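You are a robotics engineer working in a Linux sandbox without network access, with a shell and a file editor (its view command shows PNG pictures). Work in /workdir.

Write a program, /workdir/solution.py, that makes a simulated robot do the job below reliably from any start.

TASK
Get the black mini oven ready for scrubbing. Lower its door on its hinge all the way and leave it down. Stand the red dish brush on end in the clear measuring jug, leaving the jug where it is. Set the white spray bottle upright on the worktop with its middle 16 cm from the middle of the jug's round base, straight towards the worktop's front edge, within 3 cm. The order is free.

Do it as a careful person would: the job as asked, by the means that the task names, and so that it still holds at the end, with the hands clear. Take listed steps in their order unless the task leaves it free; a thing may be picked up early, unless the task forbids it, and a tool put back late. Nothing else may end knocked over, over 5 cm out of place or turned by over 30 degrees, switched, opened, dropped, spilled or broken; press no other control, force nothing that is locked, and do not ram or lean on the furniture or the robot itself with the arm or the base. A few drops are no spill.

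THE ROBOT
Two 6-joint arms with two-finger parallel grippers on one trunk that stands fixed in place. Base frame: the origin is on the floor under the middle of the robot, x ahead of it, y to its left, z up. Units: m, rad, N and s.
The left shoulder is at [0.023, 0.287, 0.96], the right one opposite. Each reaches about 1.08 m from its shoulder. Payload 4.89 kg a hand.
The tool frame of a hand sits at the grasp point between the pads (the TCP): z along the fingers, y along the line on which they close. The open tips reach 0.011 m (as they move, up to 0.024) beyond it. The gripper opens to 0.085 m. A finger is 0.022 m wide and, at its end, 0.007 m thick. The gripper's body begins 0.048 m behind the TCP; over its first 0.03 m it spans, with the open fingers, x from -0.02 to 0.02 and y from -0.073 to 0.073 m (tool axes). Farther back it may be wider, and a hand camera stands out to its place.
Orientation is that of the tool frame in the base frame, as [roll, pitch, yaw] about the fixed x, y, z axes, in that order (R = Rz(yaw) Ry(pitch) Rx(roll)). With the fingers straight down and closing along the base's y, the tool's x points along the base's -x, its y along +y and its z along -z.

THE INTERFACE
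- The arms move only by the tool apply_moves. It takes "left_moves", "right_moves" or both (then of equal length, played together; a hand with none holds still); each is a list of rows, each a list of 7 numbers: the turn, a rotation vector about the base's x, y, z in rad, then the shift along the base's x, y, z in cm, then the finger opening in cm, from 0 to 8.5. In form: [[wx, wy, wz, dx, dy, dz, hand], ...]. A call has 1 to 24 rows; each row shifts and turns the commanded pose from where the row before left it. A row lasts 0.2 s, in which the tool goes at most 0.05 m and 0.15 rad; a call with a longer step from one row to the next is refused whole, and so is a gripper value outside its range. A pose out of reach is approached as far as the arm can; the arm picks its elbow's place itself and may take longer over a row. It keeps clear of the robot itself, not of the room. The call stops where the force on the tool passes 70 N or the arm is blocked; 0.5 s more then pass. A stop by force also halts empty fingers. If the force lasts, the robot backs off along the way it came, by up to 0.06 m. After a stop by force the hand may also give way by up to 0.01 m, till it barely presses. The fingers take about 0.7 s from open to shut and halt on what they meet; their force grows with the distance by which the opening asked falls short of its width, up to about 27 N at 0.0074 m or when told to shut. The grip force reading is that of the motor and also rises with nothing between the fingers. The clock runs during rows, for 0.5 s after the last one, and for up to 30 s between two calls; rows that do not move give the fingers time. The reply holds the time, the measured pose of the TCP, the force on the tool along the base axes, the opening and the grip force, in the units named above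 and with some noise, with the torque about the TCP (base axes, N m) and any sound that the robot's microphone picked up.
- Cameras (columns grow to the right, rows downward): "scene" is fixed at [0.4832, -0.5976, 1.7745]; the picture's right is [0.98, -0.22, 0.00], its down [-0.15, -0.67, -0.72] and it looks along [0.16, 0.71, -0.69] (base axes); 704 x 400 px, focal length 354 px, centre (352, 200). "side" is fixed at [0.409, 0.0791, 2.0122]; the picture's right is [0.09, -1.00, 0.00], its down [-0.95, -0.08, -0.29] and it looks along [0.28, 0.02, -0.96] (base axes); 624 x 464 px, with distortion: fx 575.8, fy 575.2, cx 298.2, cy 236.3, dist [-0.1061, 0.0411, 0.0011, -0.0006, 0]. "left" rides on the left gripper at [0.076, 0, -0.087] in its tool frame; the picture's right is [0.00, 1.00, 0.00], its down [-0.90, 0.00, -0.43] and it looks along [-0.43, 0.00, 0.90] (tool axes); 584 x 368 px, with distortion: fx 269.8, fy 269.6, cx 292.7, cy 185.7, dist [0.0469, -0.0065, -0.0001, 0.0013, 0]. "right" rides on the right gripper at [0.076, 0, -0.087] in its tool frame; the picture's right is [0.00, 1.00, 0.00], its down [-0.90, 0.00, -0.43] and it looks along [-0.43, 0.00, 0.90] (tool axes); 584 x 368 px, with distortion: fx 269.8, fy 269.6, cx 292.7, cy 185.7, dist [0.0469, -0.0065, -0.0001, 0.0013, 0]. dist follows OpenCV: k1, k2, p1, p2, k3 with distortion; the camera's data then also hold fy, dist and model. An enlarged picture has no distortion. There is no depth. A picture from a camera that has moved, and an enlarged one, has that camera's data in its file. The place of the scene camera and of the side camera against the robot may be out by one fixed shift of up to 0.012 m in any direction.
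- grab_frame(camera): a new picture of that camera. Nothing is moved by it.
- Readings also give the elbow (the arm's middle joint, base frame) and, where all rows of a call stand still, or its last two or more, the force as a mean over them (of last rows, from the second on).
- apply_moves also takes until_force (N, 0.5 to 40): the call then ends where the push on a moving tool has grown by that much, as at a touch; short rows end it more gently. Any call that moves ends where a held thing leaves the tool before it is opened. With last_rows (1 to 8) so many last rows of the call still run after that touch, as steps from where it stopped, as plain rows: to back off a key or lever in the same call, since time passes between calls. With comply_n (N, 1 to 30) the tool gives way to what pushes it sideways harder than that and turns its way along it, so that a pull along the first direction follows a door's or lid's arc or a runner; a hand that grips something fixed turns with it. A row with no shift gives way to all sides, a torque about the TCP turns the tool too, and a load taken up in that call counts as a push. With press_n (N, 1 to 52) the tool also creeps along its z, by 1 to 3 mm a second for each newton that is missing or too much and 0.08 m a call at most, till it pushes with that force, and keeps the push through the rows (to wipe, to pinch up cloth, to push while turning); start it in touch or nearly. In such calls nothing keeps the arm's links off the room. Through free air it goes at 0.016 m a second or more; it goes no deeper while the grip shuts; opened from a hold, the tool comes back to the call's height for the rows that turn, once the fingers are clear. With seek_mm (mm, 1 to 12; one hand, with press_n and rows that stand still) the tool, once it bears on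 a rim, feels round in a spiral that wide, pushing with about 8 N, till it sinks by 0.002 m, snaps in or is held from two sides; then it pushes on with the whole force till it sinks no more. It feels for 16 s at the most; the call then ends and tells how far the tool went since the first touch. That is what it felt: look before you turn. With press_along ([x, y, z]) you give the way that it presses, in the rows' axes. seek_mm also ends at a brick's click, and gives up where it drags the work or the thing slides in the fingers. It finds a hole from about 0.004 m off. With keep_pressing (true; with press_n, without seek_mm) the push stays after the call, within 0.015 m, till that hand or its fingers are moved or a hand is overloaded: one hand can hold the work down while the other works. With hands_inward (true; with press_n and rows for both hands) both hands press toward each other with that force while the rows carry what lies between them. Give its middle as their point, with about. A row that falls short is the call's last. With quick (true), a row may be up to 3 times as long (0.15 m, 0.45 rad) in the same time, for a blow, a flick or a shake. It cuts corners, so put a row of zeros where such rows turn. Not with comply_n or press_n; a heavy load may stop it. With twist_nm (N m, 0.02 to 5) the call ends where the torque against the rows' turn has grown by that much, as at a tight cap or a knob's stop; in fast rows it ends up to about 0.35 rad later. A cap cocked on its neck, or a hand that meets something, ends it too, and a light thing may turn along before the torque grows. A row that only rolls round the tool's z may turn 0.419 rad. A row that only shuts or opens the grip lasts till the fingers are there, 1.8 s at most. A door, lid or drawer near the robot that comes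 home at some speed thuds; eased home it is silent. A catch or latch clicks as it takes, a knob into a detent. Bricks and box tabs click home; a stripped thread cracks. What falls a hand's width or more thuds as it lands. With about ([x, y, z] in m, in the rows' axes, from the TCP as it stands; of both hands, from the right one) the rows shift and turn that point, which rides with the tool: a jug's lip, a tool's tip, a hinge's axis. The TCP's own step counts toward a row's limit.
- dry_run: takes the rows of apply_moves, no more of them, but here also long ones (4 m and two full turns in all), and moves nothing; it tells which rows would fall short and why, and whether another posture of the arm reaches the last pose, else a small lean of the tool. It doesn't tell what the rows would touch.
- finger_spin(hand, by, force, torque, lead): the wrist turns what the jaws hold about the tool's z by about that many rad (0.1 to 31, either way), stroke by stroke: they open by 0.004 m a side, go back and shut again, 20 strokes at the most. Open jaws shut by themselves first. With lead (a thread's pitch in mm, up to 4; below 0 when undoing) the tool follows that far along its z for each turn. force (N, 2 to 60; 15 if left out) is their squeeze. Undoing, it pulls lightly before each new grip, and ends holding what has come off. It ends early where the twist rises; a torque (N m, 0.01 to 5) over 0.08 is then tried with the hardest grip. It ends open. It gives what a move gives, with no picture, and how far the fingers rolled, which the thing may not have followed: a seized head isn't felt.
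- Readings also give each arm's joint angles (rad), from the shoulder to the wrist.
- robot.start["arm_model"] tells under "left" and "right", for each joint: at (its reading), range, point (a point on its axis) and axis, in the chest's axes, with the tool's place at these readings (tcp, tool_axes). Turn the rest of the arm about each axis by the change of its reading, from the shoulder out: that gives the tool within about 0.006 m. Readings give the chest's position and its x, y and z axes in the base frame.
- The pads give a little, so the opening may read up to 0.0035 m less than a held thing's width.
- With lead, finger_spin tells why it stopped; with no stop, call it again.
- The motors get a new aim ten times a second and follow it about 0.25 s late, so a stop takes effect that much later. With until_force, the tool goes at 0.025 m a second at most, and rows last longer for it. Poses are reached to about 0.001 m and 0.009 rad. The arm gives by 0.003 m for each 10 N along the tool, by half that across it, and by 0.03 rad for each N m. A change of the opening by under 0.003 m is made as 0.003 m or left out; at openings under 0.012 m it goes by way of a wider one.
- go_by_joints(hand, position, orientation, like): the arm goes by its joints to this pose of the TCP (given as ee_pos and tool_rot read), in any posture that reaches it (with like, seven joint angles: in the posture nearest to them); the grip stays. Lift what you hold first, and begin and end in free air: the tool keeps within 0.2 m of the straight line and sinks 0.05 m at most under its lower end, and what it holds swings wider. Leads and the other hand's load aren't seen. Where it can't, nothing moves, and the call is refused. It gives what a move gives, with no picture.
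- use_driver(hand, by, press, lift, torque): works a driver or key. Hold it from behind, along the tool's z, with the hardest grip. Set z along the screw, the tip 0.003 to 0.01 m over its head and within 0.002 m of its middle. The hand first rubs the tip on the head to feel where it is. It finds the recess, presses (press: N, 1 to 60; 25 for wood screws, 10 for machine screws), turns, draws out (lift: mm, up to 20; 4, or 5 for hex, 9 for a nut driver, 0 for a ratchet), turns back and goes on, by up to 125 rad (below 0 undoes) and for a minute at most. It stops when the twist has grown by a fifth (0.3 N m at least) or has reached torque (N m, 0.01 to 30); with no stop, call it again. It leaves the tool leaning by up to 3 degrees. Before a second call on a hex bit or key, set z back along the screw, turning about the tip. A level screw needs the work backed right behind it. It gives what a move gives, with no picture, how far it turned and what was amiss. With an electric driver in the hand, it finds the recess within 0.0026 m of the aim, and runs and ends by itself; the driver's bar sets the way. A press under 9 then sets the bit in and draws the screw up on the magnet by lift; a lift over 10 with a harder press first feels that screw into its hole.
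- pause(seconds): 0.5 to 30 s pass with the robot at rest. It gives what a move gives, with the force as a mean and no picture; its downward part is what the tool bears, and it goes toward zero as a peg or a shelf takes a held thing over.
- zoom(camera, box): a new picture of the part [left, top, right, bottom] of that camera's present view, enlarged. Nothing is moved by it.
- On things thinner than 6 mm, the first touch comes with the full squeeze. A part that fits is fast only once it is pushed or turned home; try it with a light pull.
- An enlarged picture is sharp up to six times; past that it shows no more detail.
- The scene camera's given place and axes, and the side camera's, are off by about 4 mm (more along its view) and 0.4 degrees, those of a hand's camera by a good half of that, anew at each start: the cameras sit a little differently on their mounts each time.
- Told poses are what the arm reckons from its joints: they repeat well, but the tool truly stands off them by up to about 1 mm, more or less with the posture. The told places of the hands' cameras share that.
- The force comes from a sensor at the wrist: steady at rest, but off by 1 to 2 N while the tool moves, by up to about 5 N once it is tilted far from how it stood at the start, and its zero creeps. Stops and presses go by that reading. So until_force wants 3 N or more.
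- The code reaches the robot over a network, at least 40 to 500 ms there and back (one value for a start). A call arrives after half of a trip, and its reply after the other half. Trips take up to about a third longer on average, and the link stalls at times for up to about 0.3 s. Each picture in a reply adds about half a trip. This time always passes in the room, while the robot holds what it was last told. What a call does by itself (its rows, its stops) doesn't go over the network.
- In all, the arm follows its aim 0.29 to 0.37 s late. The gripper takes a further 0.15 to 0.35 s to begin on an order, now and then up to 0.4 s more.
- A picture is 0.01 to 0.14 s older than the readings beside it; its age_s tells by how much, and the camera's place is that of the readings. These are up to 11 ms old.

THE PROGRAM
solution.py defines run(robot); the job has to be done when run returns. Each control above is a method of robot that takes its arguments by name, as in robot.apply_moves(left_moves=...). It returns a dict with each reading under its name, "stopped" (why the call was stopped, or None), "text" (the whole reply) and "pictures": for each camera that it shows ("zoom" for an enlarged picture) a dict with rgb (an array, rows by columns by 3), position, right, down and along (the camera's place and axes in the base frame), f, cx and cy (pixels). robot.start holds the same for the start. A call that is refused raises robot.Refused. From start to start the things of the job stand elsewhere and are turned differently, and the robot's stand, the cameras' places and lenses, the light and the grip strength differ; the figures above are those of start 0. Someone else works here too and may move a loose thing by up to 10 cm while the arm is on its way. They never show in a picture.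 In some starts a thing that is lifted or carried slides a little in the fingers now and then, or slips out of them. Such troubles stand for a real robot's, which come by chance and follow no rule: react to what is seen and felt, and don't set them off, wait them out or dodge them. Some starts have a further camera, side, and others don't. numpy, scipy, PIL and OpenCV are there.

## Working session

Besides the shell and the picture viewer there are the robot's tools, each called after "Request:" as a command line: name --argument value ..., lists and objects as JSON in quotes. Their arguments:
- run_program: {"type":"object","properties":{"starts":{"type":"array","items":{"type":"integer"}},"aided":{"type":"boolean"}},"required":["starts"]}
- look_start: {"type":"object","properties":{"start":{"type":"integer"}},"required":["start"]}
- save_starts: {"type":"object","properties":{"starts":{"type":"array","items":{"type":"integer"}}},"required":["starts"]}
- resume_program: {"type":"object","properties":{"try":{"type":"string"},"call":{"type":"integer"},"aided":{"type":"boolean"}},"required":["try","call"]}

Start 0 reads:
clock: 0.0
left_ee_pos: [0.328, 0.2069, 1.3137]
left_tool_rot: [-3.141, 0.0, 3.14]
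left_ft_force: [0.0, 0.0, 0.0]
left_wrist_torque: [0.0, 0.0, 0.0]
left_finger_gap: 0.0851
left_gripper_force: 0.2
left_joint angles: [0.271, -0.305, 0.0, 1.368, 1.065, 1.571, 0.269]
left_elbow: [-0.065, 0.4472, 1.3651]
right_ee_pos: [0.3728, -0.1063, 1.3139]
right_tool_rot: [3.142, 0.0, 3.14]
right_ft_force: [0.0, 0.0, 0.0]
right_wrist_torque: [0.0, 0.0, 0.0]
right_finger_gap: 0.0851
right_gripper_force: 0.1
right_joint angles: [0.48, -0.072, 0.0, 1.189, 1.117, 1.571, 0.482]
right_elbow: [0.03, -0.428, 1.3841]
chest position: [0.0001, 0.0, 0.9599]
chest axes: [[1.0, 0.0, 0.0], [0.0, 1.0, 0.0], [0.0, 0.0, 1.0]]
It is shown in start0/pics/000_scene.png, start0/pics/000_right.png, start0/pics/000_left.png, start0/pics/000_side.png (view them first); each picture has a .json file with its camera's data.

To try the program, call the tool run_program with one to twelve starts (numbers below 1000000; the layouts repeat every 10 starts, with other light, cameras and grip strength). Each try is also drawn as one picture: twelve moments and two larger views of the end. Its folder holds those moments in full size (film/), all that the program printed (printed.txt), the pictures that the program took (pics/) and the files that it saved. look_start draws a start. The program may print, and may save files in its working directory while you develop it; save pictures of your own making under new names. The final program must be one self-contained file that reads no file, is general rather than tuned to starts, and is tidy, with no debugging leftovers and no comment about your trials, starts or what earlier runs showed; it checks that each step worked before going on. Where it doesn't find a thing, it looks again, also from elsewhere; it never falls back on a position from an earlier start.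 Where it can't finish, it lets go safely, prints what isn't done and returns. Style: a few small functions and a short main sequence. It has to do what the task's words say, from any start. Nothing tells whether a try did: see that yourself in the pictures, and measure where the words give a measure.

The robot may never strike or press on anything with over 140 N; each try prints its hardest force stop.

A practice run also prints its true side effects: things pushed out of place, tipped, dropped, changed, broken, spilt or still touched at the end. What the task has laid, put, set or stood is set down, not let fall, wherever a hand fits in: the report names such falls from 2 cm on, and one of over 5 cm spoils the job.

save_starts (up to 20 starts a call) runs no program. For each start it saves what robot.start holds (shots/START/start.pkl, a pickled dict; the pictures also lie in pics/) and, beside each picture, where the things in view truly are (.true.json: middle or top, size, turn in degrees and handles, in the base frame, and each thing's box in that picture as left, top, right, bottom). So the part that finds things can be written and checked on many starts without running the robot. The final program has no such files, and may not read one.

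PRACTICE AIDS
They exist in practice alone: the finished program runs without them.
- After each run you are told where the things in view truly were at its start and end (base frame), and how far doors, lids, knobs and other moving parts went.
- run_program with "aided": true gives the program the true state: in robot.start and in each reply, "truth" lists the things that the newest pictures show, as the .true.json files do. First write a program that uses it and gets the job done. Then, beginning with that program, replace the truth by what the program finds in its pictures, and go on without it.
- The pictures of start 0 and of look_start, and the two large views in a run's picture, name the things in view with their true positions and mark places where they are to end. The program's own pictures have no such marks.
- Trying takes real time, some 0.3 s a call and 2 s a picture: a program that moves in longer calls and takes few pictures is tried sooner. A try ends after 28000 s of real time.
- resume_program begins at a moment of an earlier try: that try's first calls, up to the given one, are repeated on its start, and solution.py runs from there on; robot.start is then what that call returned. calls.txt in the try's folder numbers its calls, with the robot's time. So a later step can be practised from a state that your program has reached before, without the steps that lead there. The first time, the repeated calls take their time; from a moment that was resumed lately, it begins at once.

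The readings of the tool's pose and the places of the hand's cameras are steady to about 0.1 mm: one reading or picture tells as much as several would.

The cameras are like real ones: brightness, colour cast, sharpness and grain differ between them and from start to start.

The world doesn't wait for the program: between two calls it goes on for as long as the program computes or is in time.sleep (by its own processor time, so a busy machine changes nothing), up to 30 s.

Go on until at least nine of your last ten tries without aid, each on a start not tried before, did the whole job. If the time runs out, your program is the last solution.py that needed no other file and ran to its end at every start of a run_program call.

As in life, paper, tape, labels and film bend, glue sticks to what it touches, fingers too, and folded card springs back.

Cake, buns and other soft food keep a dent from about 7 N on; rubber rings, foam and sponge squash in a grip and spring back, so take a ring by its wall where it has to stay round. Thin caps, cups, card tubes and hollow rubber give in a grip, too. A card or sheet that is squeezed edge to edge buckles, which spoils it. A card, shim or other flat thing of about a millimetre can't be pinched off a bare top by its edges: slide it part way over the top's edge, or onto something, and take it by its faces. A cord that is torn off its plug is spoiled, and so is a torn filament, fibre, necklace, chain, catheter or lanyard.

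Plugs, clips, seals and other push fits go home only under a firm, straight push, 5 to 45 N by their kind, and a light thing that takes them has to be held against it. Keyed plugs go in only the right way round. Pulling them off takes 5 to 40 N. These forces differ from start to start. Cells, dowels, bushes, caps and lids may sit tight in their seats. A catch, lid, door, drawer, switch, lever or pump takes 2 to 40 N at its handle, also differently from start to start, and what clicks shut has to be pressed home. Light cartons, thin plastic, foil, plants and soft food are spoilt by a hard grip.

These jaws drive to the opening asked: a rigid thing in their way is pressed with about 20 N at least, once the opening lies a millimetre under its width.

```bash
cd /workdir; ls -laR . | head -50; cat start0/pics/*.json
```

```text
.:
total 16
drwxr-xr-x  4 agent agent 4096 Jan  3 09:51 .
drwxr-xr-x 22 root  root  4096 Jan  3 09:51 ..
drwxr-xr-x  2 agent agent 4096 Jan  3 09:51 pics
drwxr-xr-x  3 agent agent 4096 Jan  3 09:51 start0

./pics:
total 8
drwxr-xr-x 2 agent agent 4096 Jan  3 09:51 .
drwxr-xr-x 4 agent agent 4096 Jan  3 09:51 ..

./start0:
total 12
drwxr-xr-x 3 agent agent 4096 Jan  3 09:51 .
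drwxr-xr-x 4 agent agent 4096 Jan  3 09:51 ..
drwxr-xr-x 2 agent agent 4096 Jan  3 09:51 pics

./start0/pics:
total 1408
drwxr-xr-x 2 agent agent   4096 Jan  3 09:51 .
drwxr-xr-x 3 agent agent   4096 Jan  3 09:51 ..
-rw-r--r-- 1 agent agent    276 Jan  1  1970 000_left.json
-rw-r--r-- 1 agent agent 300852 Jan  1  1970 000_left.png
-rw-r--r-- 1 agent agent    277 Jan  1  1970 000_right.json
-rw-r--r-- 1 agent agent 315910 Jan  1  1970 000_right.png
-rw-r--r-- 1 agent agent    197 Jan  1  1970 000_scene.json
-rw-r--r-- 1 agent agent 394382 Jan  1  1970 000_scene.png
-rw-r--r-- 1 agent agent    276 Jan  1  1970 000_side.json
-rw-r--r-- 1 agent agent 394165 Jan  1  1970 000_side.png
{"position": [0.2517, 0.2074, 1.4013], "right": [0.0016, 1.0, -0.0017], "down": [0.9027, -0.0007, 0.4304], "along": [0.4304, -0.0022, -0.9027], "f": 269.8, "cx": 292.7, "cy": 185.7, "fy": 269.6, "dist": [0.0469, -0.0065, -0.0001, 0.0013, 0], "model": "radial", "age_s": 0.046}{"position": [0.2963, -0.1057, 1.4002], "right": [0.0019, 1.0, -0.0014], "down": [0.9028, -0.0011, 0.4299], "along": [0.4299, -0.0021, -0.9028], "f": 269.8, "cx": 292.7, "cy": 185.7, "fy": 269.6, "dist": [0.0469, -0.0065, -0.0001, 0.0013, 0], "model": "radial", "age_s": 0.042}{"position": [0.4832, -0.5976, 1.7745], "right": [0.9759, -0.2184, 0.0], "down": [-0.1507, -0.6733, -0.7238], "along": [0.1581, 0.7064, -0.69], "f": 353.9, "cx": 352.0, "cy": 200.0, "age_s": 0.069}{"position": [0.409, 0.0791, 2.0122], "right": [0.0853, -0.9964, 0.0], "down": [-0.9549, -0.0818, -0.2855], "along": [0.2844, 0.0244, -0.9584], "f": 575.8, "cx": 298.2, "cy": 236.3, "fy": 575.2, "dist": [-0.1061, 0.0411, 0.0011, -0.0006, 0], "model": "radial", "age_s": 0.053}
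```

View /workdir/start0/pics/000_scene.png

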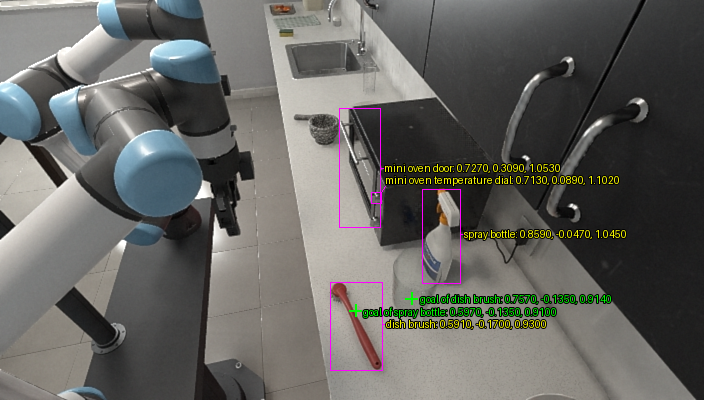

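View /workdir/start0/pics/000_side.png

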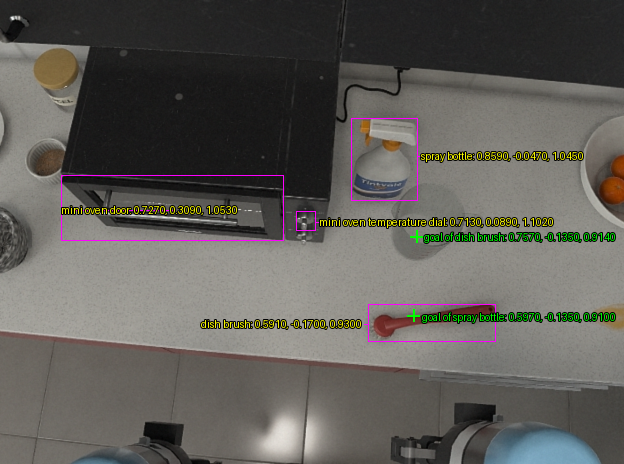

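View /workdir/start0/pics/000_left.png

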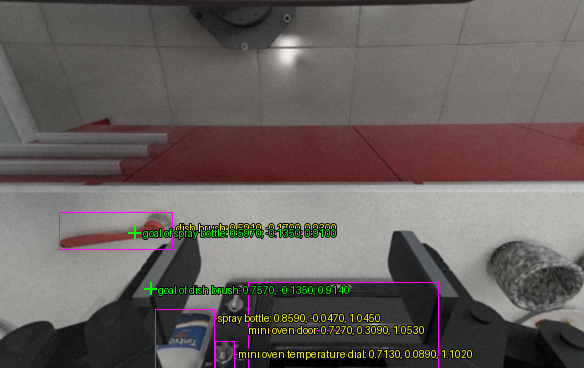

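View /workdir/start0/pics/000_right.png

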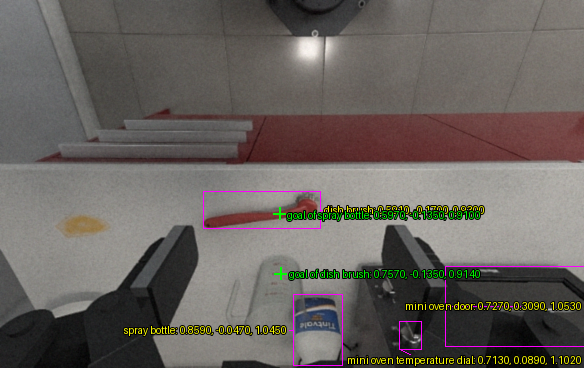

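Request:
save_starts --starts '[0,1,2,3,4,5,6,7,8,9,10,11,12,13,14,15,16,17,18,19]'

```text
shots/0: start.pkl, pics/000_scene.true.json, pics/000_right.true.json, pics/000_left.true.json, pics/000_side.true.json
shots/1: start.pkl, pics/000_scene.true.json, pics/000_right.true.json, pics/000_left.true.json, pics/000_side.true.json
shots/2: start.pkl, pics/000_scene.true.json, pics/000_right.true.json, pics/000_left.true.json, pics/000_side.true.json
shots/3: start.pkl, pics/000_scene.true.json, pics/000_right.true.json, pics/000_left.true.json, pics/000_side.true.json
shots/4: start.pkl, pics/000_scene.true.json, pics/000_right.true.json, pics/000_left.true.json, pics/000_side.true.json
shots/5: start.pkl, pics/000_scene.true.json, pics/000_right.true.json, pics/000_left.true.json, pics/000_side.true.json
shots/6: start.pkl, pics/000_scene.true.json, pics/000_right.true.json, pics/000_left.true.json, pics/000_side.true.json
shots/7: start.pkl, pics/000_scene.true.json, pics/000_right.true.json, pics/000_left.true.json, pics/000_side.true.json
shots/8: start.pkl, pics/000_scene.true.json, pics/000_right.true.json, pics/000_left.true.json, pics/000_side.true.json
shots/9: start.pkl, pics/000_scene.true.json, pics/000_right.true.json, pics/000_left.true.json, pics/000_side.true.json
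shots/10: start.pkl, pics/000_scene.true.json, pics/000_right.true.json, pics/000_left.true.json, pics/000_side.true.json
shots/11: start.pkl, pics/000_scene.true.json, pics/000_right.true.json, pics/000_left.true.json, pics/000_side.true.json
shots/12: start.pkl, pics/000_scene.true.json, pics/000_right.true.json, pics/000_left.true.json, pics/000_side.true.json
shots/13: start.pkl, pics/000_scene.true.json, pics/000_right.true.json, pics/000_left.true.json, pics/000_side.true.json
shots/14: start.pkl, pics/000_scene.true.json, pics/000_right.true.json, pics/000_left.true.json, pics/000_side.true.json
shots/15: start.pkl, pics/000_scene.true.json, pics/000_right.true.json, pics/000_left.true.json, pics/000_side.true.json
shots/16: start.pkl, pics/000_scene.true.json, pics/000_right.true.json, pics/000_left.true.json, pics/000_side.true.json
shots/17: start.pkl, pics/000_scene.true.json, pics/000_right.true.json, pics/000_left.true.json, pics/000_side.true.json
shots/18: start.pkl, pics/000_scene.true.json, pics/000_right.true.json, pics/000_left.true.json, pics/000_side.true.json
shots/19: start.pkl, pics/000_scene.true.json, pics/000_right.true.json, pics/000_left.true.json, pics/000_side.true.json
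```

```bash
cd /workdir; ls shots/0 shots/0/pics; cat shots/0/pics/000_scene.true.json; echo; cat shots/0/pics/000_side.true.json; echo; python3 -c "
import pickle
d=pickle.load(open('shots/0/start.pkl','rb'))
for k,v in d.items():
    if k!='pictures': print(k,':',v)
for k,v in d['pictures'].items(): print(k,{a:(b if a!='rgb' else b.shape) for a,b in v.items()})
"; nproc; free -g; python3 -V; pip list 2>/dev/null
```

```text
shots/0:
pics
start.pkl

shots/0/pics:
000_left.json
000_left.png
000_left.true.json
000_right.json
000_right.png
000_right.true.json
000_scene.json
000_scene.png
000_scene.true.json
000_side.json
000_side.png
000_side.true.json
{"time_s": 0.0, "things": [{"name": "mini oven door", "centre": [0.727, 0.309, 1.053], "handles": [[0.683, 0.313, 1.148]], "moves": "turns", "axis": [0.0, -1.0, 0.0], "pivot": [0.727, 0.27, 0.932], "now": -0.0, "shut_open": [0.0, 88.0], "box": [339, 108, 380, 227]}, {"name": "dish brush", "centre": [0.591, -0.17, 0.93], "size": [0.25, 0.05, 0.039], "yaw": 104.0, "tilt": 0, "foot_top_z": [0.91, 0.949], "handles": [[0.607, -0.233, 0.923]], "box": [330, 282, 382, 370]}, {"name": "jug", "top": [0.757, -0.135, 0.914], "size": [0.072, 0.072], "yaw": -90.0}, {"name": "spray bottle", "centre": [0.859, -0.047, 1.045], "size": [0.111, 0.058, 0.27], "yaw": -90.0, "tilt": 0, "foot_top_z": [0.91, 1.18], "box": [422, 189, 460, 283]}, {"name": "mini oven temperature dial", "centre": [0.713, 0.089, 1.102], "handles": [[0.714, 0.089, 1.102]], "moves": "turns", "axis": [1.0, 0.0, 0.0], "pivot": [0.723, 0.089, 1.102], "now": 0.0, "shut_open": [0.0, 270.0], "box": [371, 192, 381, 203]}]}
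{"time_s": 0.0, "things": [{"name": "mini oven door", "centre": [0.727, 0.309, 1.053], "handles": [[0.683, 0.313, 1.148]], "moves": "turns", "axis": [0.0, -1.0, 0.0], "pivot": [0.727, 0.27, 0.932], "now": -0.0, "shut_open": [0.0, 88.0], "box": [61, 175, 283, 240]}, {"name": "dish brush", "centre": [0.591, -0.17, 0.93], "size": [0.25, 0.05, 0.039], "yaw": 104.0, "tilt": 0, "foot_top_z": [0.91, 0.949], "handles": [[0.607, -0.233, 0.923]], "box": [368, 304, 495, 341]}, {"name": "jug", "top": [0.757, -0.135, 0.914], "size": [0.072, 0.072], "yaw": -90.0}, {"name": "spray bottle", "centre": [0.859, -0.047, 1.045], "size": [0.111, 0.058, 0.27], "yaw": -90.0, "tilt": 0, "foot_top_z": [0.91, 1.18], "box": [351, 118, 417, 200]}, {"name": "mini oven temperature dial", "centre": [0.713, 0.089, 1.102], "handles": [[0.714, 0.089, 1.102]], "moves": "turns", "axis": [1.0, 0.0, 0.0], "pivot": [0.723, 0.089, 1.102], "now": 0.0, "shut_open": [0.0, 270.0], "box": [296, 211, 315, 230]}]}
stopped : None
text : clock: 0.0
left_ee_pos: [0.328, 0.2069, 1.3137]
left_tool_rot: [-3.141, 0.0, 3.14]
left_ft_force: [0.0, 0.0, 0.0]
left_wrist_torque: [0.0, 0.0, 0.0]
left_finger_gap: 0.0851
left_gripper_force: 0.2
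left_joint angles: [0.271, -0.305, 0.0, 1.368, 1.065, 1.571, 0.269]
left_elbow: [-0.065, 0.4472, 1.3651]
right_ee_pos: [0.3728, -0.1063, 1.3139]
right_tool_rot: [3.142, 0.0, 3.14]
right_ft_force: [0.0, 0.0, 0.0]
right_wrist_torque: [0.0, 0.0, 0.0]
right_finger_gap: 0.0851
right_gripper_force: 0.1
right_joint angles: [0.48, -0.072, 0.0, 1.189, 1.117, 1.571, 0.482]
right_elbow: [0.03, -0.428, 1.3841]
chest position: [0.0001, 0.0, 0.9599]
chest axes: [[1.0, 0.0, 0.0], [0.0, 1.0, 0.0], [0.0, 0.0, 1.0]]
clock : 0.0
left_ee_pos : [0.328, 0.2069, 1.3137]
left_tool_rot : [-3.141, 0.0, 3.14]
left_ft_force : [0.0, 0.0, 0.0]
left_wrist_torque : [0.0, 0.0, 0.0]
left_finger_gap : 0.0851
left_gripper_force : 0.2
left_joint angles : [0.271, -0.305, 0.0, 1.368, 1.065, 1.571, 0.269]
left_elbow : [-0.065, 0.4472, 1.3651]
right_ee_pos : [0.3728, -0.1063, 1.3139]
right_tool_rot : [3.142, 0.0, 3.14]
right_ft_force : [0.0, 0.0, 0.0]
right_wrist_torque : [0.0, 0.0, 0.0]
right_finger_gap : 0.0851
right_gripper_force : 0.1
right_joint angles : [0.48, -0.072, 0.0, 1.189, 1.117, 1.571, 0.482]
right_elbow : [0.03, -0.428, 1.3841]
chest position : [0.0001, 0.0, 0.9599]
chest axes : [[1.0, 0.0, 0.0], [0.0, 1.0, 0.0], [0.0, 0.0, 1.0]]
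arm_model : {'left': {'at': [0.27053, -0.30473, 0.0, 1.36869, 1.06413, 1.57097, 0.26913], 'range': [[-2.96706, 2.96706], [-1.65806, 1.95477], [0.0, 0.0], [0.03491, 2.86234], [-1.15192, 4.76475], [-2.96706, 2.96706], [-3.05433, 3.05433]], 'point': [[0.06, 0.42, 0.0], [0.0231, 0.287, 0.0], [0.0231, 0.287, 0.0], [-0.0647, 0.4473, 0.4054], [0.2655, 0.3557, 0.5957], [0.2316, 0.2334, 0.5957], [0.328, 0.2067, 0.4957]], 'axis': [[0.0, 0.0, -1.0], [0.2672, 0.9636, 0.0], [0.0, 0.0, 0.0], [0.2672, 0.9636, 0.0], [-0.2672, -0.9636, 0.0], [0.9636, -0.2672, 0.0001], [-0.0002, -0.0001, 1.0]], 'slides': [False, False, False, False, False, False, False], 'tcp': [0.328, 0.2067, 0.3537], 'tool_axes': [[-1.0, 0.0014, -0.0002], [0.0014, 1.0, 0.0001], [0.0002, 0.0001, -1.0]]}, 'right': {'at': [0.47944, -0.07086, 0.0, 1.18805, 1.11736, 1.56992, 0.48136], 'range': [[-2.96706, 2.96706], [-1.65806, 1.95477], [0.0, 0.0], [0.03491, 2.86234], [-1.15192, 4.76475], [-2.96706, 2.96706], [-3.05433, 3.05433]], 'point': [[0.06, -0.42, 0.0], [-0.0037, -0.2976, 0.0], [-0.0037, -0.2976, 0.0], [0.0301, -0.4277, 0.4239], [0.3427, -0.2651, 0.5957], [0.2842, -0.1524, 0.5957], [0.3728, -0.1062, 0.4957]], 'axis': [[0.0, 0.0, 1.0], [-0.4613, 0.8873, 0.0], [0.0, 0.0, 0.0], [-0.4613, 0.8873, 0.0], [0.4613, -0.8873, 0.0], [-0.8873, -0.4613, -0.0001], [-0.0003, 0.0007, -1.0]], 'slides': [False, False, False, False, False, False, False], 'tcp': [0.3728, -0.1061, 0.3537], 'tool_axes': [[-1.0, 0.0019, 0.0003], [0.0019, 1.0, 0.0007], [-0.0003, 0.0007, -1.0]]}}
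scene {'position': array([ 0.4832, -0.5976,  1.7745]), 'right': array([ 0.9759, -0.2184,  0.    ]), 'down': array([-0.1507, -0.6733, -0.7238]), 'along': array([ 0.1581,  0.7064, -0.69  ]), 'f': 353.9, 'cx': 352.0, 'cy': 200.0, 'age_s': 0.069, 'rgb': (400, 704, 3)}
right {'position': array([ 0.2963, -0.1057,  1.4002]), 'right': array([ 0.0019,  1.    , -0.0014]), 'down': array([ 0.9028, -0.0011,  0.4299]), 'along': array([ 0.4299, -0.0021, -0.9028]), 'f': 269.8, 'cx': 292.7, 'cy': 185.7, 'fy': 269.6, 'dist': array([ 0.0469, -0.0065, -0.0001,  0.0013,  0.    ]), 'model': 'radial', 'age_s': 0.042, 'rgb': (368, 584, 3)}
left {'position': array([0.2517, 0.2074, 1.4013]), 'right': array([ 0.0016,  1.    , -0.0017]), 'down': array([ 9.027e-01, -7.000e-04,  4.304e-01]), 'along': array([ 0.4304, -0.0022, -0.9027]), 'f': 269.8, 'cx': 292.7, 'cy': 185.7, 'fy': 269.6, 'dist': array([ 0.0469, -0.0065, -0.0001,  0.0013,  0.    ]), 'model': 'radial', 'age_s': 0.046, 'rgb': (368, 584, 3)}
side {'position': array([0.409 , 0.0791, 2.0122]), 'right': array([ 0.0853, -0.9964,  0.    ]), 'down': array([-0.9549, -0.0818, -0.2855]), 'along': array([ 0.2844,  0.0244, -0.9584]), 'f': 575.8, 'cx': 298.2, 'cy': 236.3, 'fy': 575.2, 'dist': array([-0.1061,  0.0411,  0.0011, -0.0006,  0.    ]), 'model': 'radial', 'age_s': 0.053, 'rgb': (464, 624, 3)}
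2
               total        used        free      shared  buff/cache   available
Mem:               3           0           3           0           0           3
Swap:              0           0           0
Python 3.13.15
```

```bash
cd /workdir; mkdir -p tmp; python3 -c "
import pickle,json,glob
import numpy as np, cv2, scipy
print(np.__version__, cv2.__version__, scipy.__version__)
for s in range(20):
    d=pickle.load(open(f'shots/{s}/start.pkl','rb'))
    th={}
    for f in glob.glob(f'shots/{s}/pics/*.true.json'):
        for t in json.load(open(f))['things']: th[t['name']]=t
    print('---',s,list(d['pictures']),d['left_ee_pos'],d['right_ee_pos'],d['chest position'], d['pictures']['scene']['position'], d['pictures'].get('side',{}).get('position'))
    for n,t in th.items():
        t=dict(t); t.pop('box',0); t.pop('name'); 
        if 'dial' in n: print('   ',n,t['centre']); continue
        print('   ',n,t)
"
python3 -c "
import cv2,numpy as np
for nm,ss in (('a',range(0,10)),('b',range(10,20))):
    ims=[cv2.imread(f'shots/{s}/pics/000_scene.png') for s in ss]
    print([i.shape for i in ims])
"
```

```text
2.3.5 4.12.0 1.16.1
--- 0 ['scene', 'right', 'left', 'side'] [0.328, 0.2069, 1.3137] [0.3728, -0.1063, 1.3139] [0.0001, 0.0, 0.9599] [ 0.4832 -0.5976  1.7745] [0.409  0.0791 2.0122]
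    mini oven door {'centre': [0.727, 0.309, 1.053], 'handles': [[0.683, 0.313, 1.148]], 'moves': 'turns', 'axis': [0.0, -1.0, 0.0], 'pivot': [0.727, 0.27, 0.932], 'now': -0.0, 'shut_open': [0.0, 88.0]}
    dish brush {'centre': [0.591, -0.17, 0.93], 'size': [0.25, 0.05, 0.039], 'yaw': 104.0, 'tilt': 0, 'foot_top_z': [0.91, 0.949], 'handles': [[0.607, -0.233, 0.923]]}
    jug {'top': [0.757, -0.135, 0.914], 'size': [0.072, 0.072], 'yaw': -90.0}
    spray bottle {'centre': [0.859, -0.047, 1.045], 'size': [0.111, 0.058, 0.27], 'yaw': -90.0, 'tilt': 0, 'foot_top_z': [0.91, 1.18]}
    mini oven temperature dial [0.713, 0.089, 1.102]
--- 1 ['scene', 'right', 'left', 'side'] [0.3419, 0.1832, 1.314] [0.3726, -0.1079, 1.3143] [0.0, 0.0, 0.9598] [ 0.2119 -0.8737  1.889 ] [0.6224 0.1873 2.0246]
    mini oven door {'centre': [0.777, 0.309, 1.053], 'handles': [[0.733, 0.312, 1.148]], 'moves': 'turns', 'axis': [0.0, -1.0, 0.0], 'pivot': [0.777, 0.27, 0.932], 'now': -0.0, 'shut_open': [0.0, 88.0]}
    dish brush {'centre': [0.613, -0.163, 0.93], 'size': [0.25, 0.05, 0.039], 'yaw': 121.0, 'tilt': 0, 'foot_top_z': [0.91, 0.949], 'handles': [[0.647, -0.219, 0.923]]}
    jug {'top': [0.8, -0.198, 0.914], 'size': [0.072, 0.072], 'yaw': -90.0}
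    spray bottle {'centre': [0.886, -0.047, 1.045], 'size': [0.111, 0.058, 0.27], 'yaw': -90.0, 'tilt': 0, 'foot_top_z': [0.91, 1.18]}
--- 2 ['scene', 'right', 'left', 'side'] [0.3375, 0.1922, 1.3488] [0.3679, -0.1243, 1.3136] [0.0001, -0.0001, 0.9599] [0.5067 0.5786 1.8926] [ 0.6506 -0.0867  2.085 ]
    mini oven door {'centre': [0.777, 0.309, 1.053], 'handles': [[0.733, 0.313, 1.148]], 'moves': 'turns', 'axis': [0.0, -1.0, 0.0], 'pivot': [0.777, 0.27, 0.932], 'now': -0.0, 'shut_open': [0.0, 88.0]}
    dish brush {'centre': [0.63, -0.013, 0.93], 'size': [0.25, 0.05, 0.039], 'yaw': 36.0, 'tilt': 0, 'foot_top_z': [0.91, 0.949], 'handles': [[0.578, -0.052, 0.923]]}
    jug {'top': [0.884, -0.217, 0.914], 'size': [0.072, 0.072], 'yaw': -90.0}
    spray bottle {'centre': [0.945, -0.036, 1.045], 'size': [0.111, 0.058, 0.27], 'yaw': -90.0, 'tilt': 0, 'foot_top_z': [0.91, 1.18]}
--- 3 ['scene', 'right', 'left', 'side'] [0.3509, 0.1655, 1.314] [0.3652, -0.1329, 1.3543] [0.0, -0.0001, 0.96] [0.4995 0.8206 2.1462] [0.5923 0.1976 2.0968]
    mini oven door {'centre': [0.827, 0.309, 1.053], 'handles': [[0.783, 0.312, 1.148]], 'moves': 'turns', 'axis': [0.0, -1.0, 0.0], 'pivot': [0.827, 0.27, 0.932], 'now': -0.0, 'shut_open': [0.0, 88.0]}
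    dish brush {'centre': [0.851, -0.103, 0.93], 'size': [0.25, 0.05, 0.039], 'yaw': 140.0, 'tilt': 0, 'foot_top_z': [0.91, 0.949], 'handles': [[0.901, -0.144, 0.923]]}
    jug {'top': [0.93, -0.328, 0.914], 'size': [0.072, 0.072], 'yaw': -90.0}
    spray bottle {'centre': [1.024, -0.141, 1.045], 'size': [0.111, 0.058, 0.27], 'yaw': -90.0, 'tilt': 0, 'foot_top_z': [0.91, 1.18]}
--- 4 ['scene', 'right', 'left', 'side'] [0.3255, 0.2113, 1.314] [0.3844, -0.0528, 1.3507] [0.0, 0.0, 0.9602] [0.0424 0.6031 2.175 ] [0.4619 0.1041 2.0844]
    mini oven door {'centre': [0.727, 0.359, 1.053], 'handles': [[0.683, 0.362, 1.148]], 'moves': 'turns', 'axis': [0.0, -1.0, 0.0], 'pivot': [0.727, 0.32, 0.932], 'now': -0.0, 'shut_open': [0.0, 88.0]}
    dish brush {'centre': [0.625, 0.151, 0.93], 'size': [0.25, 0.05, 0.039], 'yaw': 147.0, 'tilt': 0, 'foot_top_z': [0.91, 0.949], 'handles': [[0.68, 0.116, 0.923]]}
    jug {'top': [0.889, -0.156, 0.914], 'size': [0.072, 0.072], 'yaw': -90.0}
    spray bottle {'centre': [0.919, 0.035, 1.045], 'size': [0.111, 0.058, 0.27], 'yaw': -90.0, 'tilt': 0, 'foot_top_z': [0.91, 1.18]}
    mini oven temperature dial [0.713, 0.138, 1.102]
--- 5 ['scene', 'right', 'left', 'side'] [0.3397, 0.1871, 1.3642] [0.3588, -0.147, 1.3452] [0.0001, -0.0001, 0.9601] [0.4673 0.5971 1.871 ] [0.5751 0.0162 2.0633]
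    mini oven door {'centre': [0.727, 0.359, 1.053], 'handles': [[0.683, 0.362, 1.148]], 'moves': 'turns', 'axis': [0.0, -1.0, 0.0], 'pivot': [0.727, 0.32, 0.932], 'now': -0.0, 'shut_open': [0.0, 88.0]}
    dish brush {'centre': [0.681, -0.042, 0.93], 'size': [0.25, 0.05, 0.039], 'yaw': -167.0, 'tilt': 0, 'foot_top_z': [0.91, 0.949], 'handles': [[0.744, -0.027, 0.923]]}
    jug {'top': [0.808, -0.187, 0.914], 'size': [0.072, 0.072], 'yaw': -90.0}
    spray bottle {'centre': [0.925, -0.158, 1.045], 'size': [0.111, 0.058, 0.27], 'yaw': -90.0, 'tilt': 0, 'foot_top_z': [0.91, 1.18]}
--- 6 ['scene', 'right', 'left', 'side'] [0.3446, 0.1786, 1.3486] [0.3831, -0.0596, 1.3144] [0.0002, 0.0001, 0.9601] [ 0.6459 -0.7094  1.6183] [0.4768 0.1017 2.0715]
    mini oven door {'centre': [0.777, 0.409, 1.053], 'handles': [[0.733, 0.412, 1.148]], 'moves': 'turns', 'axis': [0.0, -1.0, 0.0], 'pivot': [0.777, 0.37, 0.932], 'now': -0.0, 'shut_open': [0.0, 88.0]}
    dish brush {'centre': [0.756, -0.118, 0.93], 'size': [0.25, 0.05, 0.039], 'yaw': -126.0, 'tilt': 0, 'foot_top_z': [0.91, 0.949], 'handles': [[0.793, -0.065, 0.923]]}
    jug {'top': [0.933, -0.128, 0.914], 'size': [0.072, 0.072], 'yaw': -90.0}
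    spray bottle {'centre': [0.976, 0.085, 1.045], 'size': [0.111, 0.058, 0.27], 'yaw': -90.0, 'tilt': 0, 'foot_top_z': [0.91, 1.18]}
--- 7 ['scene', 'right', 'left', 'side'] [0.3386, 0.1903, 1.3139] [0.38, -0.0777, 1.3564] [0.0, -0.0001, 0.96] [ 0.5697 -0.7381  1.6591] [ 0.4912 -0.126   2.0626]
    mini oven door {'centre': [0.777, 0.359, 1.053], 'handles': [[0.733, 0.362, 1.148]], 'moves': 'turns', 'axis': [0.0, -1.0, 0.0], 'pivot': [0.777, 0.32, 0.932], 'now': -0.0, 'shut_open': [0.0, 88.0]}
    dish brush {'centre': [0.722, -0.176, 0.93], 'size': [0.25, 0.05, 0.039], 'yaw': -117.0, 'tilt': 0, 'foot_top_z': [0.91, 0.949], 'handles': [[0.751, -0.118, 0.923]]}
    jug {'top': [0.934, -0.178, 0.914], 'size': [0.072, 0.072], 'yaw': -90.0}
    spray bottle {'centre': [0.97, 0.018, 1.045], 'size': [0.111, 0.058, 0.27], 'yaw': -90.0, 'tilt': 0, 'foot_top_z': [0.91, 1.18]}
--- 8 ['scene', 'right', 'left', 'side'] [0.3265, 0.2109, 1.3138] [0.3716, -0.1124, 1.3141] [-0.0001, -0.0001, 0.9599] [ 0.4118 -0.589   1.7579] [0.3387 0.0677 2.0419]
    mini oven door {'centre': [0.627, 0.359, 1.053], 'handles': [[0.583, 0.362, 1.148]], 'moves': 'turns', 'axis': [0.0, -1.0, 0.0], 'pivot': [0.627, 0.32, 0.932], 'now': -0.0, 'shut_open': [0.0, 88.0]}
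    dish brush {'centre': [0.53, -0.107, 0.93], 'size': [0.25, 0.05, 0.039], 'yaw': 61.0, 'tilt': 0, 'foot_top_z': [0.91, 0.949], 'handles': [[0.499, -0.164, 0.923]]}
    jug {'top': [0.705, -0.184, 0.914], 'size': [0.072, 0.072], 'yaw': -90.0}
    spray bottle {'centre': [0.814, 0.041, 1.045], 'size': [0.111, 0.058, 0.27], 'yaw': -90.0, 'tilt': 0, 'foot_top_z': [0.91, 1.18]}
    mini oven temperature dial [0.613, 0.138, 1.102]
    mini oven timer dial [0.613, 0.138, 1.004]
--- 9 ['scene', 'right', 'left', 'side'] [0.3479, 0.1711, 1.3142] [0.3456, -0.1764, 1.3136] [0.0, -0.0, 0.9599] [ 0.7622 -0.8688  1.638 ] [ 0.5044 -0.2969  2.0737]
    mini oven door {'centre': [0.827, 0.259, 1.053], 'handles': [[0.783, 0.262, 1.148]], 'moves': 'turns', 'axis': [0.0, -1.0, 0.0], 'pivot': [0.827, 0.22, 0.932], 'now': -0.0, 'shut_open': [0.0, 88.0]}
    dish brush {'centre': [0.729, -0.039, 0.93], 'size': [0.25, 0.05, 0.039], 'yaw': 65.0, 'tilt': 0, 'foot_top_z': [0.91, 0.949], 'handles': [[0.702, -0.098, 0.923]]}
    jug {'top': [0.968, -0.313, 0.914], 'size': [0.072, 0.072], 'yaw': -90.0}
    spray bottle {'centre': [1.027, -0.123, 1.045], 'size': [0.111, 0.058, 0.27], 'yaw': -90.0, 'tilt': 0, 'foot_top_z': [0.91, 1.18]}
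--- 10 ['scene', 'right', 'left', 'side'] [0.341, 0.1849, 1.3138] [0.3731, -0.1068, 1.3711] [-0.0, 0.0001, 0.96] [0.5985 0.5417 1.8514] [ 0.638  -0.153   2.0233]
    mini oven door {'centre': [0.727, 0.309, 1.053], 'handles': [[0.683, 0.312, 1.148]], 'moves': 'turns', 'axis': [0.0, -1.0, 0.0], 'pivot': [0.727, 0.27, 0.932], 'now': -0.0, 'shut_open': [0.0, 88.0]}
    dish brush {'centre': [0.591, -0.17, 0.93], 'size': [0.25, 0.05, 0.039], 'yaw': 103.0, 'tilt': 0, 'foot_top_z': [0.91, 0.949], 'handles': [[0.607, -0.233, 0.923]]}
    jug {'top': [0.757, -0.135, 0.914], 'size': [0.072, 0.072], 'yaw': -90.0}
    spray bottle {'centre': [0.859, -0.048, 1.045], 'size': [0.111, 0.058, 0.27], 'yaw': -90.0, 'tilt': 0, 'foot_top_z': [0.91, 1.18]}
    mini oven temperature dial [0.713, 0.088, 1.102]
--- 11 ['scene', 'right', 'left', 'side'] [0.3485, 0.1705, 1.3142] [0.3675, -0.1226, 1.3139] [-0.0001, -0.0001, 0.9599] [ 0.4321 -0.6496  1.6866] [0.5814 0.3381 1.9756]
    mini oven door {'centre': [0.777, 0.309, 1.053], 'handles': [[0.733, 0.313, 1.148]], 'moves': 'turns', 'axis': [0.0, -1.0, 0.0], 'pivot': [0.777, 0.27, 0.932], 'now': -0.0, 'shut_open': [0.0, 88.0]}
    dish brush {'centre': [0.613, -0.163, 0.93], 'size': [0.25, 0.05, 0.039], 'yaw': 121.0, 'tilt': 0, 'foot_top_z': [0.91, 0.949], 'handles': [[0.647, -0.218, 0.923]]}
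    jug {'top': [0.8, -0.198, 0.914], 'size': [0.072, 0.072], 'yaw': -90.0}
    spray bottle {'centre': [0.886, -0.046, 1.045], 'size': [0.111, 0.058, 0.27], 'yaw': -90.0, 'tilt': 0, 'foot_top_z': [0.91, 1.18]}
--- 12 ['scene', 'right', 'left', 'side'] [0.3259, 0.2104, 1.314] [0.3758, -0.0936, 1.3144] [0.0, 0.0001, 0.96] [ 0.5383 -0.6302  1.8032] [0.4487 0.2768 2.0382]
    mini oven door {'centre': [0.777, 0.309, 1.053], 'handles': [[0.733, 0.312, 1.148]], 'moves': 'turns', 'axis': [0.0, -1.0, 0.0], 'pivot': [0.777, 0.27, 0.932], 'now': -0.0, 'shut_open': [0.0, 88.0]}
    dish brush {'centre': [0.63, -0.013, 0.93], 'size': [0.25, 0.05, 0.039], 'yaw': 36.0, 'tilt': 0, 'foot_top_z': [0.91, 0.949], 'handles': [[0.578, -0.052, 0.923]]}
    jug {'top': [0.884, -0.217, 0.914], 'size': [0.072, 0.072], 'yaw': -90.0}
    spray bottle {'centre': [0.945, -0.037, 1.045], 'size': [0.111, 0.058, 0.27], 'yaw': -90.0, 'tilt': 0, 'foot_top_z': [0.91, 1.18]}
--- 13 ['scene', 'right', 'left', 'side'] [0.3572, 0.6272, 1.3137] [0.3483, -0.1717, 1.3148] [-0.0, -0.0, 0.96] [ 0.2835 -0.3675  2.0213] [0.4837 0.3793 2.1919]
    mini oven door {'centre': [0.827, 0.309, 1.053], 'handles': [[0.783, 0.312, 1.148]], 'moves': 'turns', 'axis': [0.0, -1.0, 0.0], 'pivot': [0.827, 0.27, 0.932], 'now': -0.0, 'shut_open': [0.0, 88.0]}
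    dish brush {'centre': [0.851, -0.103, 0.93], 'size': [0.25, 0.05, 0.039], 'yaw': 140.0, 'tilt': 0, 'foot_top_z': [0.91, 0.949], 'handles': [[0.901, -0.144, 0.923]]}
    jug {'top': [0.93, -0.328, 0.914], 'size': [0.072, 0.072], 'yaw': -90.0}
    spray bottle {'centre': [1.024, -0.141, 1.045], 'size': [0.111, 0.058, 0.27], 'yaw': -90.0, 'tilt': 0, 'foot_top_z': [0.91, 1.18]}
--- 14 ['scene', 'right', 'left', 'side'] [0.3282, 0.2061, 1.3532] [0.3741, -0.1001, 1.3626] [-0.0001, 0.0002, 0.96] [ 0.5731 -0.5678  1.8269] [0.4751 0.1152 2.0853]
    mini oven door {'centre': [0.727, 0.359, 1.053], 'handles': [[0.683, 0.362, 1.148]], 'moves': 'turns', 'axis': [0.0, -1.0, 0.0], 'pivot': [0.727, 0.32, 0.932], 'now': -0.0, 'shut_open': [0.0, 88.0]}
    dish brush {'centre': [0.625, 0.151, 0.93], 'size': [0.25, 0.05, 0.039], 'yaw': 147.0, 'tilt': 0, 'foot_top_z': [0.91, 0.949], 'handles': [[0.68, 0.116, 0.923]]}
    jug {'top': [0.889, -0.156, 0.914], 'size': [0.072, 0.072], 'yaw': -90.0}
    spray bottle {'centre': [0.919, 0.035, 1.045], 'size': [0.111, 0.058, 0.27], 'yaw': -90.0, 'tilt': 0, 'foot_top_z': [0.91, 1.18]}
--- 15 ['scene', 'right', 'left', 'side'] [0.3316, 0.202, 1.3751] [0.3699, -0.1159, 1.3135] [0.0001, -0.0001, 0.9601] [ 0.3237 -0.6166  1.6405] [0.3372 0.2184 1.9999]
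    mini oven door {'centre': [0.727, 0.359, 1.053], 'handles': [[0.683, 0.363, 1.148]], 'moves': 'turns', 'axis': [0.0, -1.0, 0.0], 'pivot': [0.727, 0.32, 0.932], 'now': -0.0, 'shut_open': [0.0, 88.0]}
    dish brush {'centre': [0.681, -0.042, 0.93], 'size': [0.25, 0.05, 0.039], 'yaw': -167.0, 'tilt': 0, 'foot_top_z': [0.91, 0.949], 'handles': [[0.744, -0.027, 0.923]]}
    jug {'top': [0.808, -0.187, 0.914], 'size': [0.072, 0.072], 'yaw': -90.0}
    spray bottle {'centre': [0.925, -0.157, 1.045], 'size': [0.111, 0.058, 0.27], 'yaw': -90.0, 'tilt': 0, 'foot_top_z': [0.91, 1.18]}
--- 16 ['scene', 'right', 'left', 'side'] [0.3355, 0.1953, 1.3142] [0.3792, -0.0818, 1.3688] [0.0, -0.0, 0.96] [ 0.4814 -0.507   1.8482] [0.5316 0.0841 2.0856]
    mini oven door {'centre': [0.777, 0.409, 1.053], 'handles': [[0.733, 0.412, 1.148]], 'moves': 'turns', 'axis': [0.0, -1.0, 0.0], 'pivot': [0.777, 0.37, 0.932], 'now': -0.0, 'shut_open': [0.0, 88.0]}
    dish brush {'centre': [0.756, -0.118, 0.93], 'size': [0.25, 0.05, 0.039], 'yaw': -126.0, 'tilt': 0, 'foot_top_z': [0.91, 0.949], 'handles': [[0.793, -0.065, 0.923]]}
    jug {'top': [0.933, -0.128, 0.914], 'size': [0.072, 0.072], 'yaw': -90.0}
    spray bottle {'centre': [0.976, 0.085, 1.045], 'size': [0.111, 0.058, 0.27], 'yaw': -90.0, 'tilt': 0, 'foot_top_z': [0.91, 1.18]}
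--- 17 ['scene', 'right', 'left', 'side'] [0.3358, 0.1948, 1.314] [0.3716, -0.112, 1.3137] [-0.0001, 0.0, 0.9601] [ 0.4232 -0.7014  1.6658] [ 0.4411 -0.1722  2.0423]
    mini oven door {'centre': [0.777, 0.359, 1.053], 'handles': [[0.733, 0.363, 1.148]], 'moves': 'turns', 'axis': [0.0, -1.0, 0.0], 'pivot': [0.777, 0.32, 0.932], 'now': -0.0, 'shut_open': [0.0, 88.0]}
    dish brush {'centre': [0.722, -0.176, 0.93], 'size': [0.25, 0.05, 0.039], 'yaw': -117.0, 'tilt': 0, 'foot_top_z': [0.91, 0.949], 'handles': [[0.751, -0.118, 0.923]]}
    jug {'top': [0.934, -0.178, 0.914], 'size': [0.072, 0.072], 'yaw': -90.0}
    spray bottle {'centre': [0.97, 0.019, 1.045], 'size': [0.111, 0.058, 0.27], 'yaw': -90.0, 'tilt': 0, 'foot_top_z': [0.91, 1.18]}
--- 18 ['scene', 'right', 'left', 'side'] [0.3359, 0.1935, 1.3602] [0.3783, -0.087, 1.3648] [0.0, 0.0001, 0.9598] [0.3184 0.5283 1.9014] [ 0.46   -0.1487  2.0342]
    mini oven door {'centre': [0.627, 0.359, 1.053], 'handles': [[0.583, 0.362, 1.148]], 'moves': 'turns', 'axis': [0.0, -1.0, 0.0], 'pivot': [0.627, 0.32, 0.932], 'now': -0.0, 'shut_open': [0.0, 88.0]}
    dish brush {'centre': [0.53, -0.107, 0.93], 'size': [0.25, 0.05, 0.039], 'yaw': 61.0, 'tilt': 0, 'foot_top_z': [0.91, 0.949], 'handles': [[0.499, -0.164, 0.923]]}
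    jug {'top': [0.705, -0.184, 0.914], 'size': [0.072, 0.072], 'yaw': -90.0}
    spray bottle {'centre': [0.814, 0.041, 1.045], 'size': [0.111, 0.058, 0.27], 'yaw': -90.0, 'tilt': 0, 'foot_top_z': [0.91, 1.18]}
    mini oven temperature dial [0.613, 0.138, 1.102]
--- 19 ['scene', 'right', 'left', 'side'] [0.361, 0.1418, 1.3143] [0.3678, -0.1239, 1.3388] [0.0001, -0.0002, 0.9601] [ 0.4779 -0.8189  1.6617] [0.6896 0.1742 2.1009]
    mini oven door {'centre': [0.827, 0.259, 1.053], 'handles': [[0.783, 0.262, 1.148]], 'moves': 'turns', 'axis': [0.0, -1.0, 0.0], 'pivot': [0.827, 0.22, 0.932], 'now': -0.0, 'shut_open': [0.0, 88.0]}
    dish brush {'centre': [0.729, -0.039, 0.93], 'size': [0.25, 0.05, 0.039], 'yaw': 65.0, 'tilt': 0, 'foot_top_z': [0.91, 0.949], 'handles': [[0.702, -0.098, 0.923]]}
    jug {'top': [0.968, -0.313, 0.914], 'size': [0.072, 0.072], 'yaw': -90.0}
    spray bottle {'centre': [1.027, -0.123, 1.045], 'size': [0.111, 0.058, 0.27], 'yaw': -90.0, 'tilt': 0, 'foot_top_z': [0.91, 1.18]}
[(400, 704, 3), (400, 704, 3), (400, 704, 3), (400, 704, 3), (400, 704, 3), (400, 704, 3), (400, 704, 3), (400, 704, 3), (400, 704, 3), (400, 704, 3)]
[(400, 704, 3), (400, 704, 3), (400, 704, 3), (400, 704, 3), (400, 704, 3), (400, 704, 3), (400, 704, 3), (400, 704, 3), (400, 704, 3), (400, 704, 3)]
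```

```bash
cd /workdir; python3 -c "
import cv2,numpy as np
def sheet(cam,ss,cols,name):
    ims=[cv2.imread(f'shots/{s}/pics/000_{cam}.png') for s in ss]
    for s,i in zip(ss,ims): cv2.putText(i,str(s),(5,25),0,0.8,(0,255,255),2)
    while len(ims)%cols: ims.append(ims[0]*0)
    cv2.imwrite(name,np.vstack([np.hstack(ims[i:i+cols]) for i in range(0,len(ims),cols)]))
sheet('scene',range(0,6),2,'tmp/scene_a.png')
sheet('scene',range(6,12),2,'tmp/scene_b.png')
sheet('side',range(0,6),3,'tmp/side_a.png')
sheet('side',range(6,12),3,'tmp/side_b.png')
sheet('right',range(0,9),3,'tmp/right_a.png')
"
```

```text
(no output)
```

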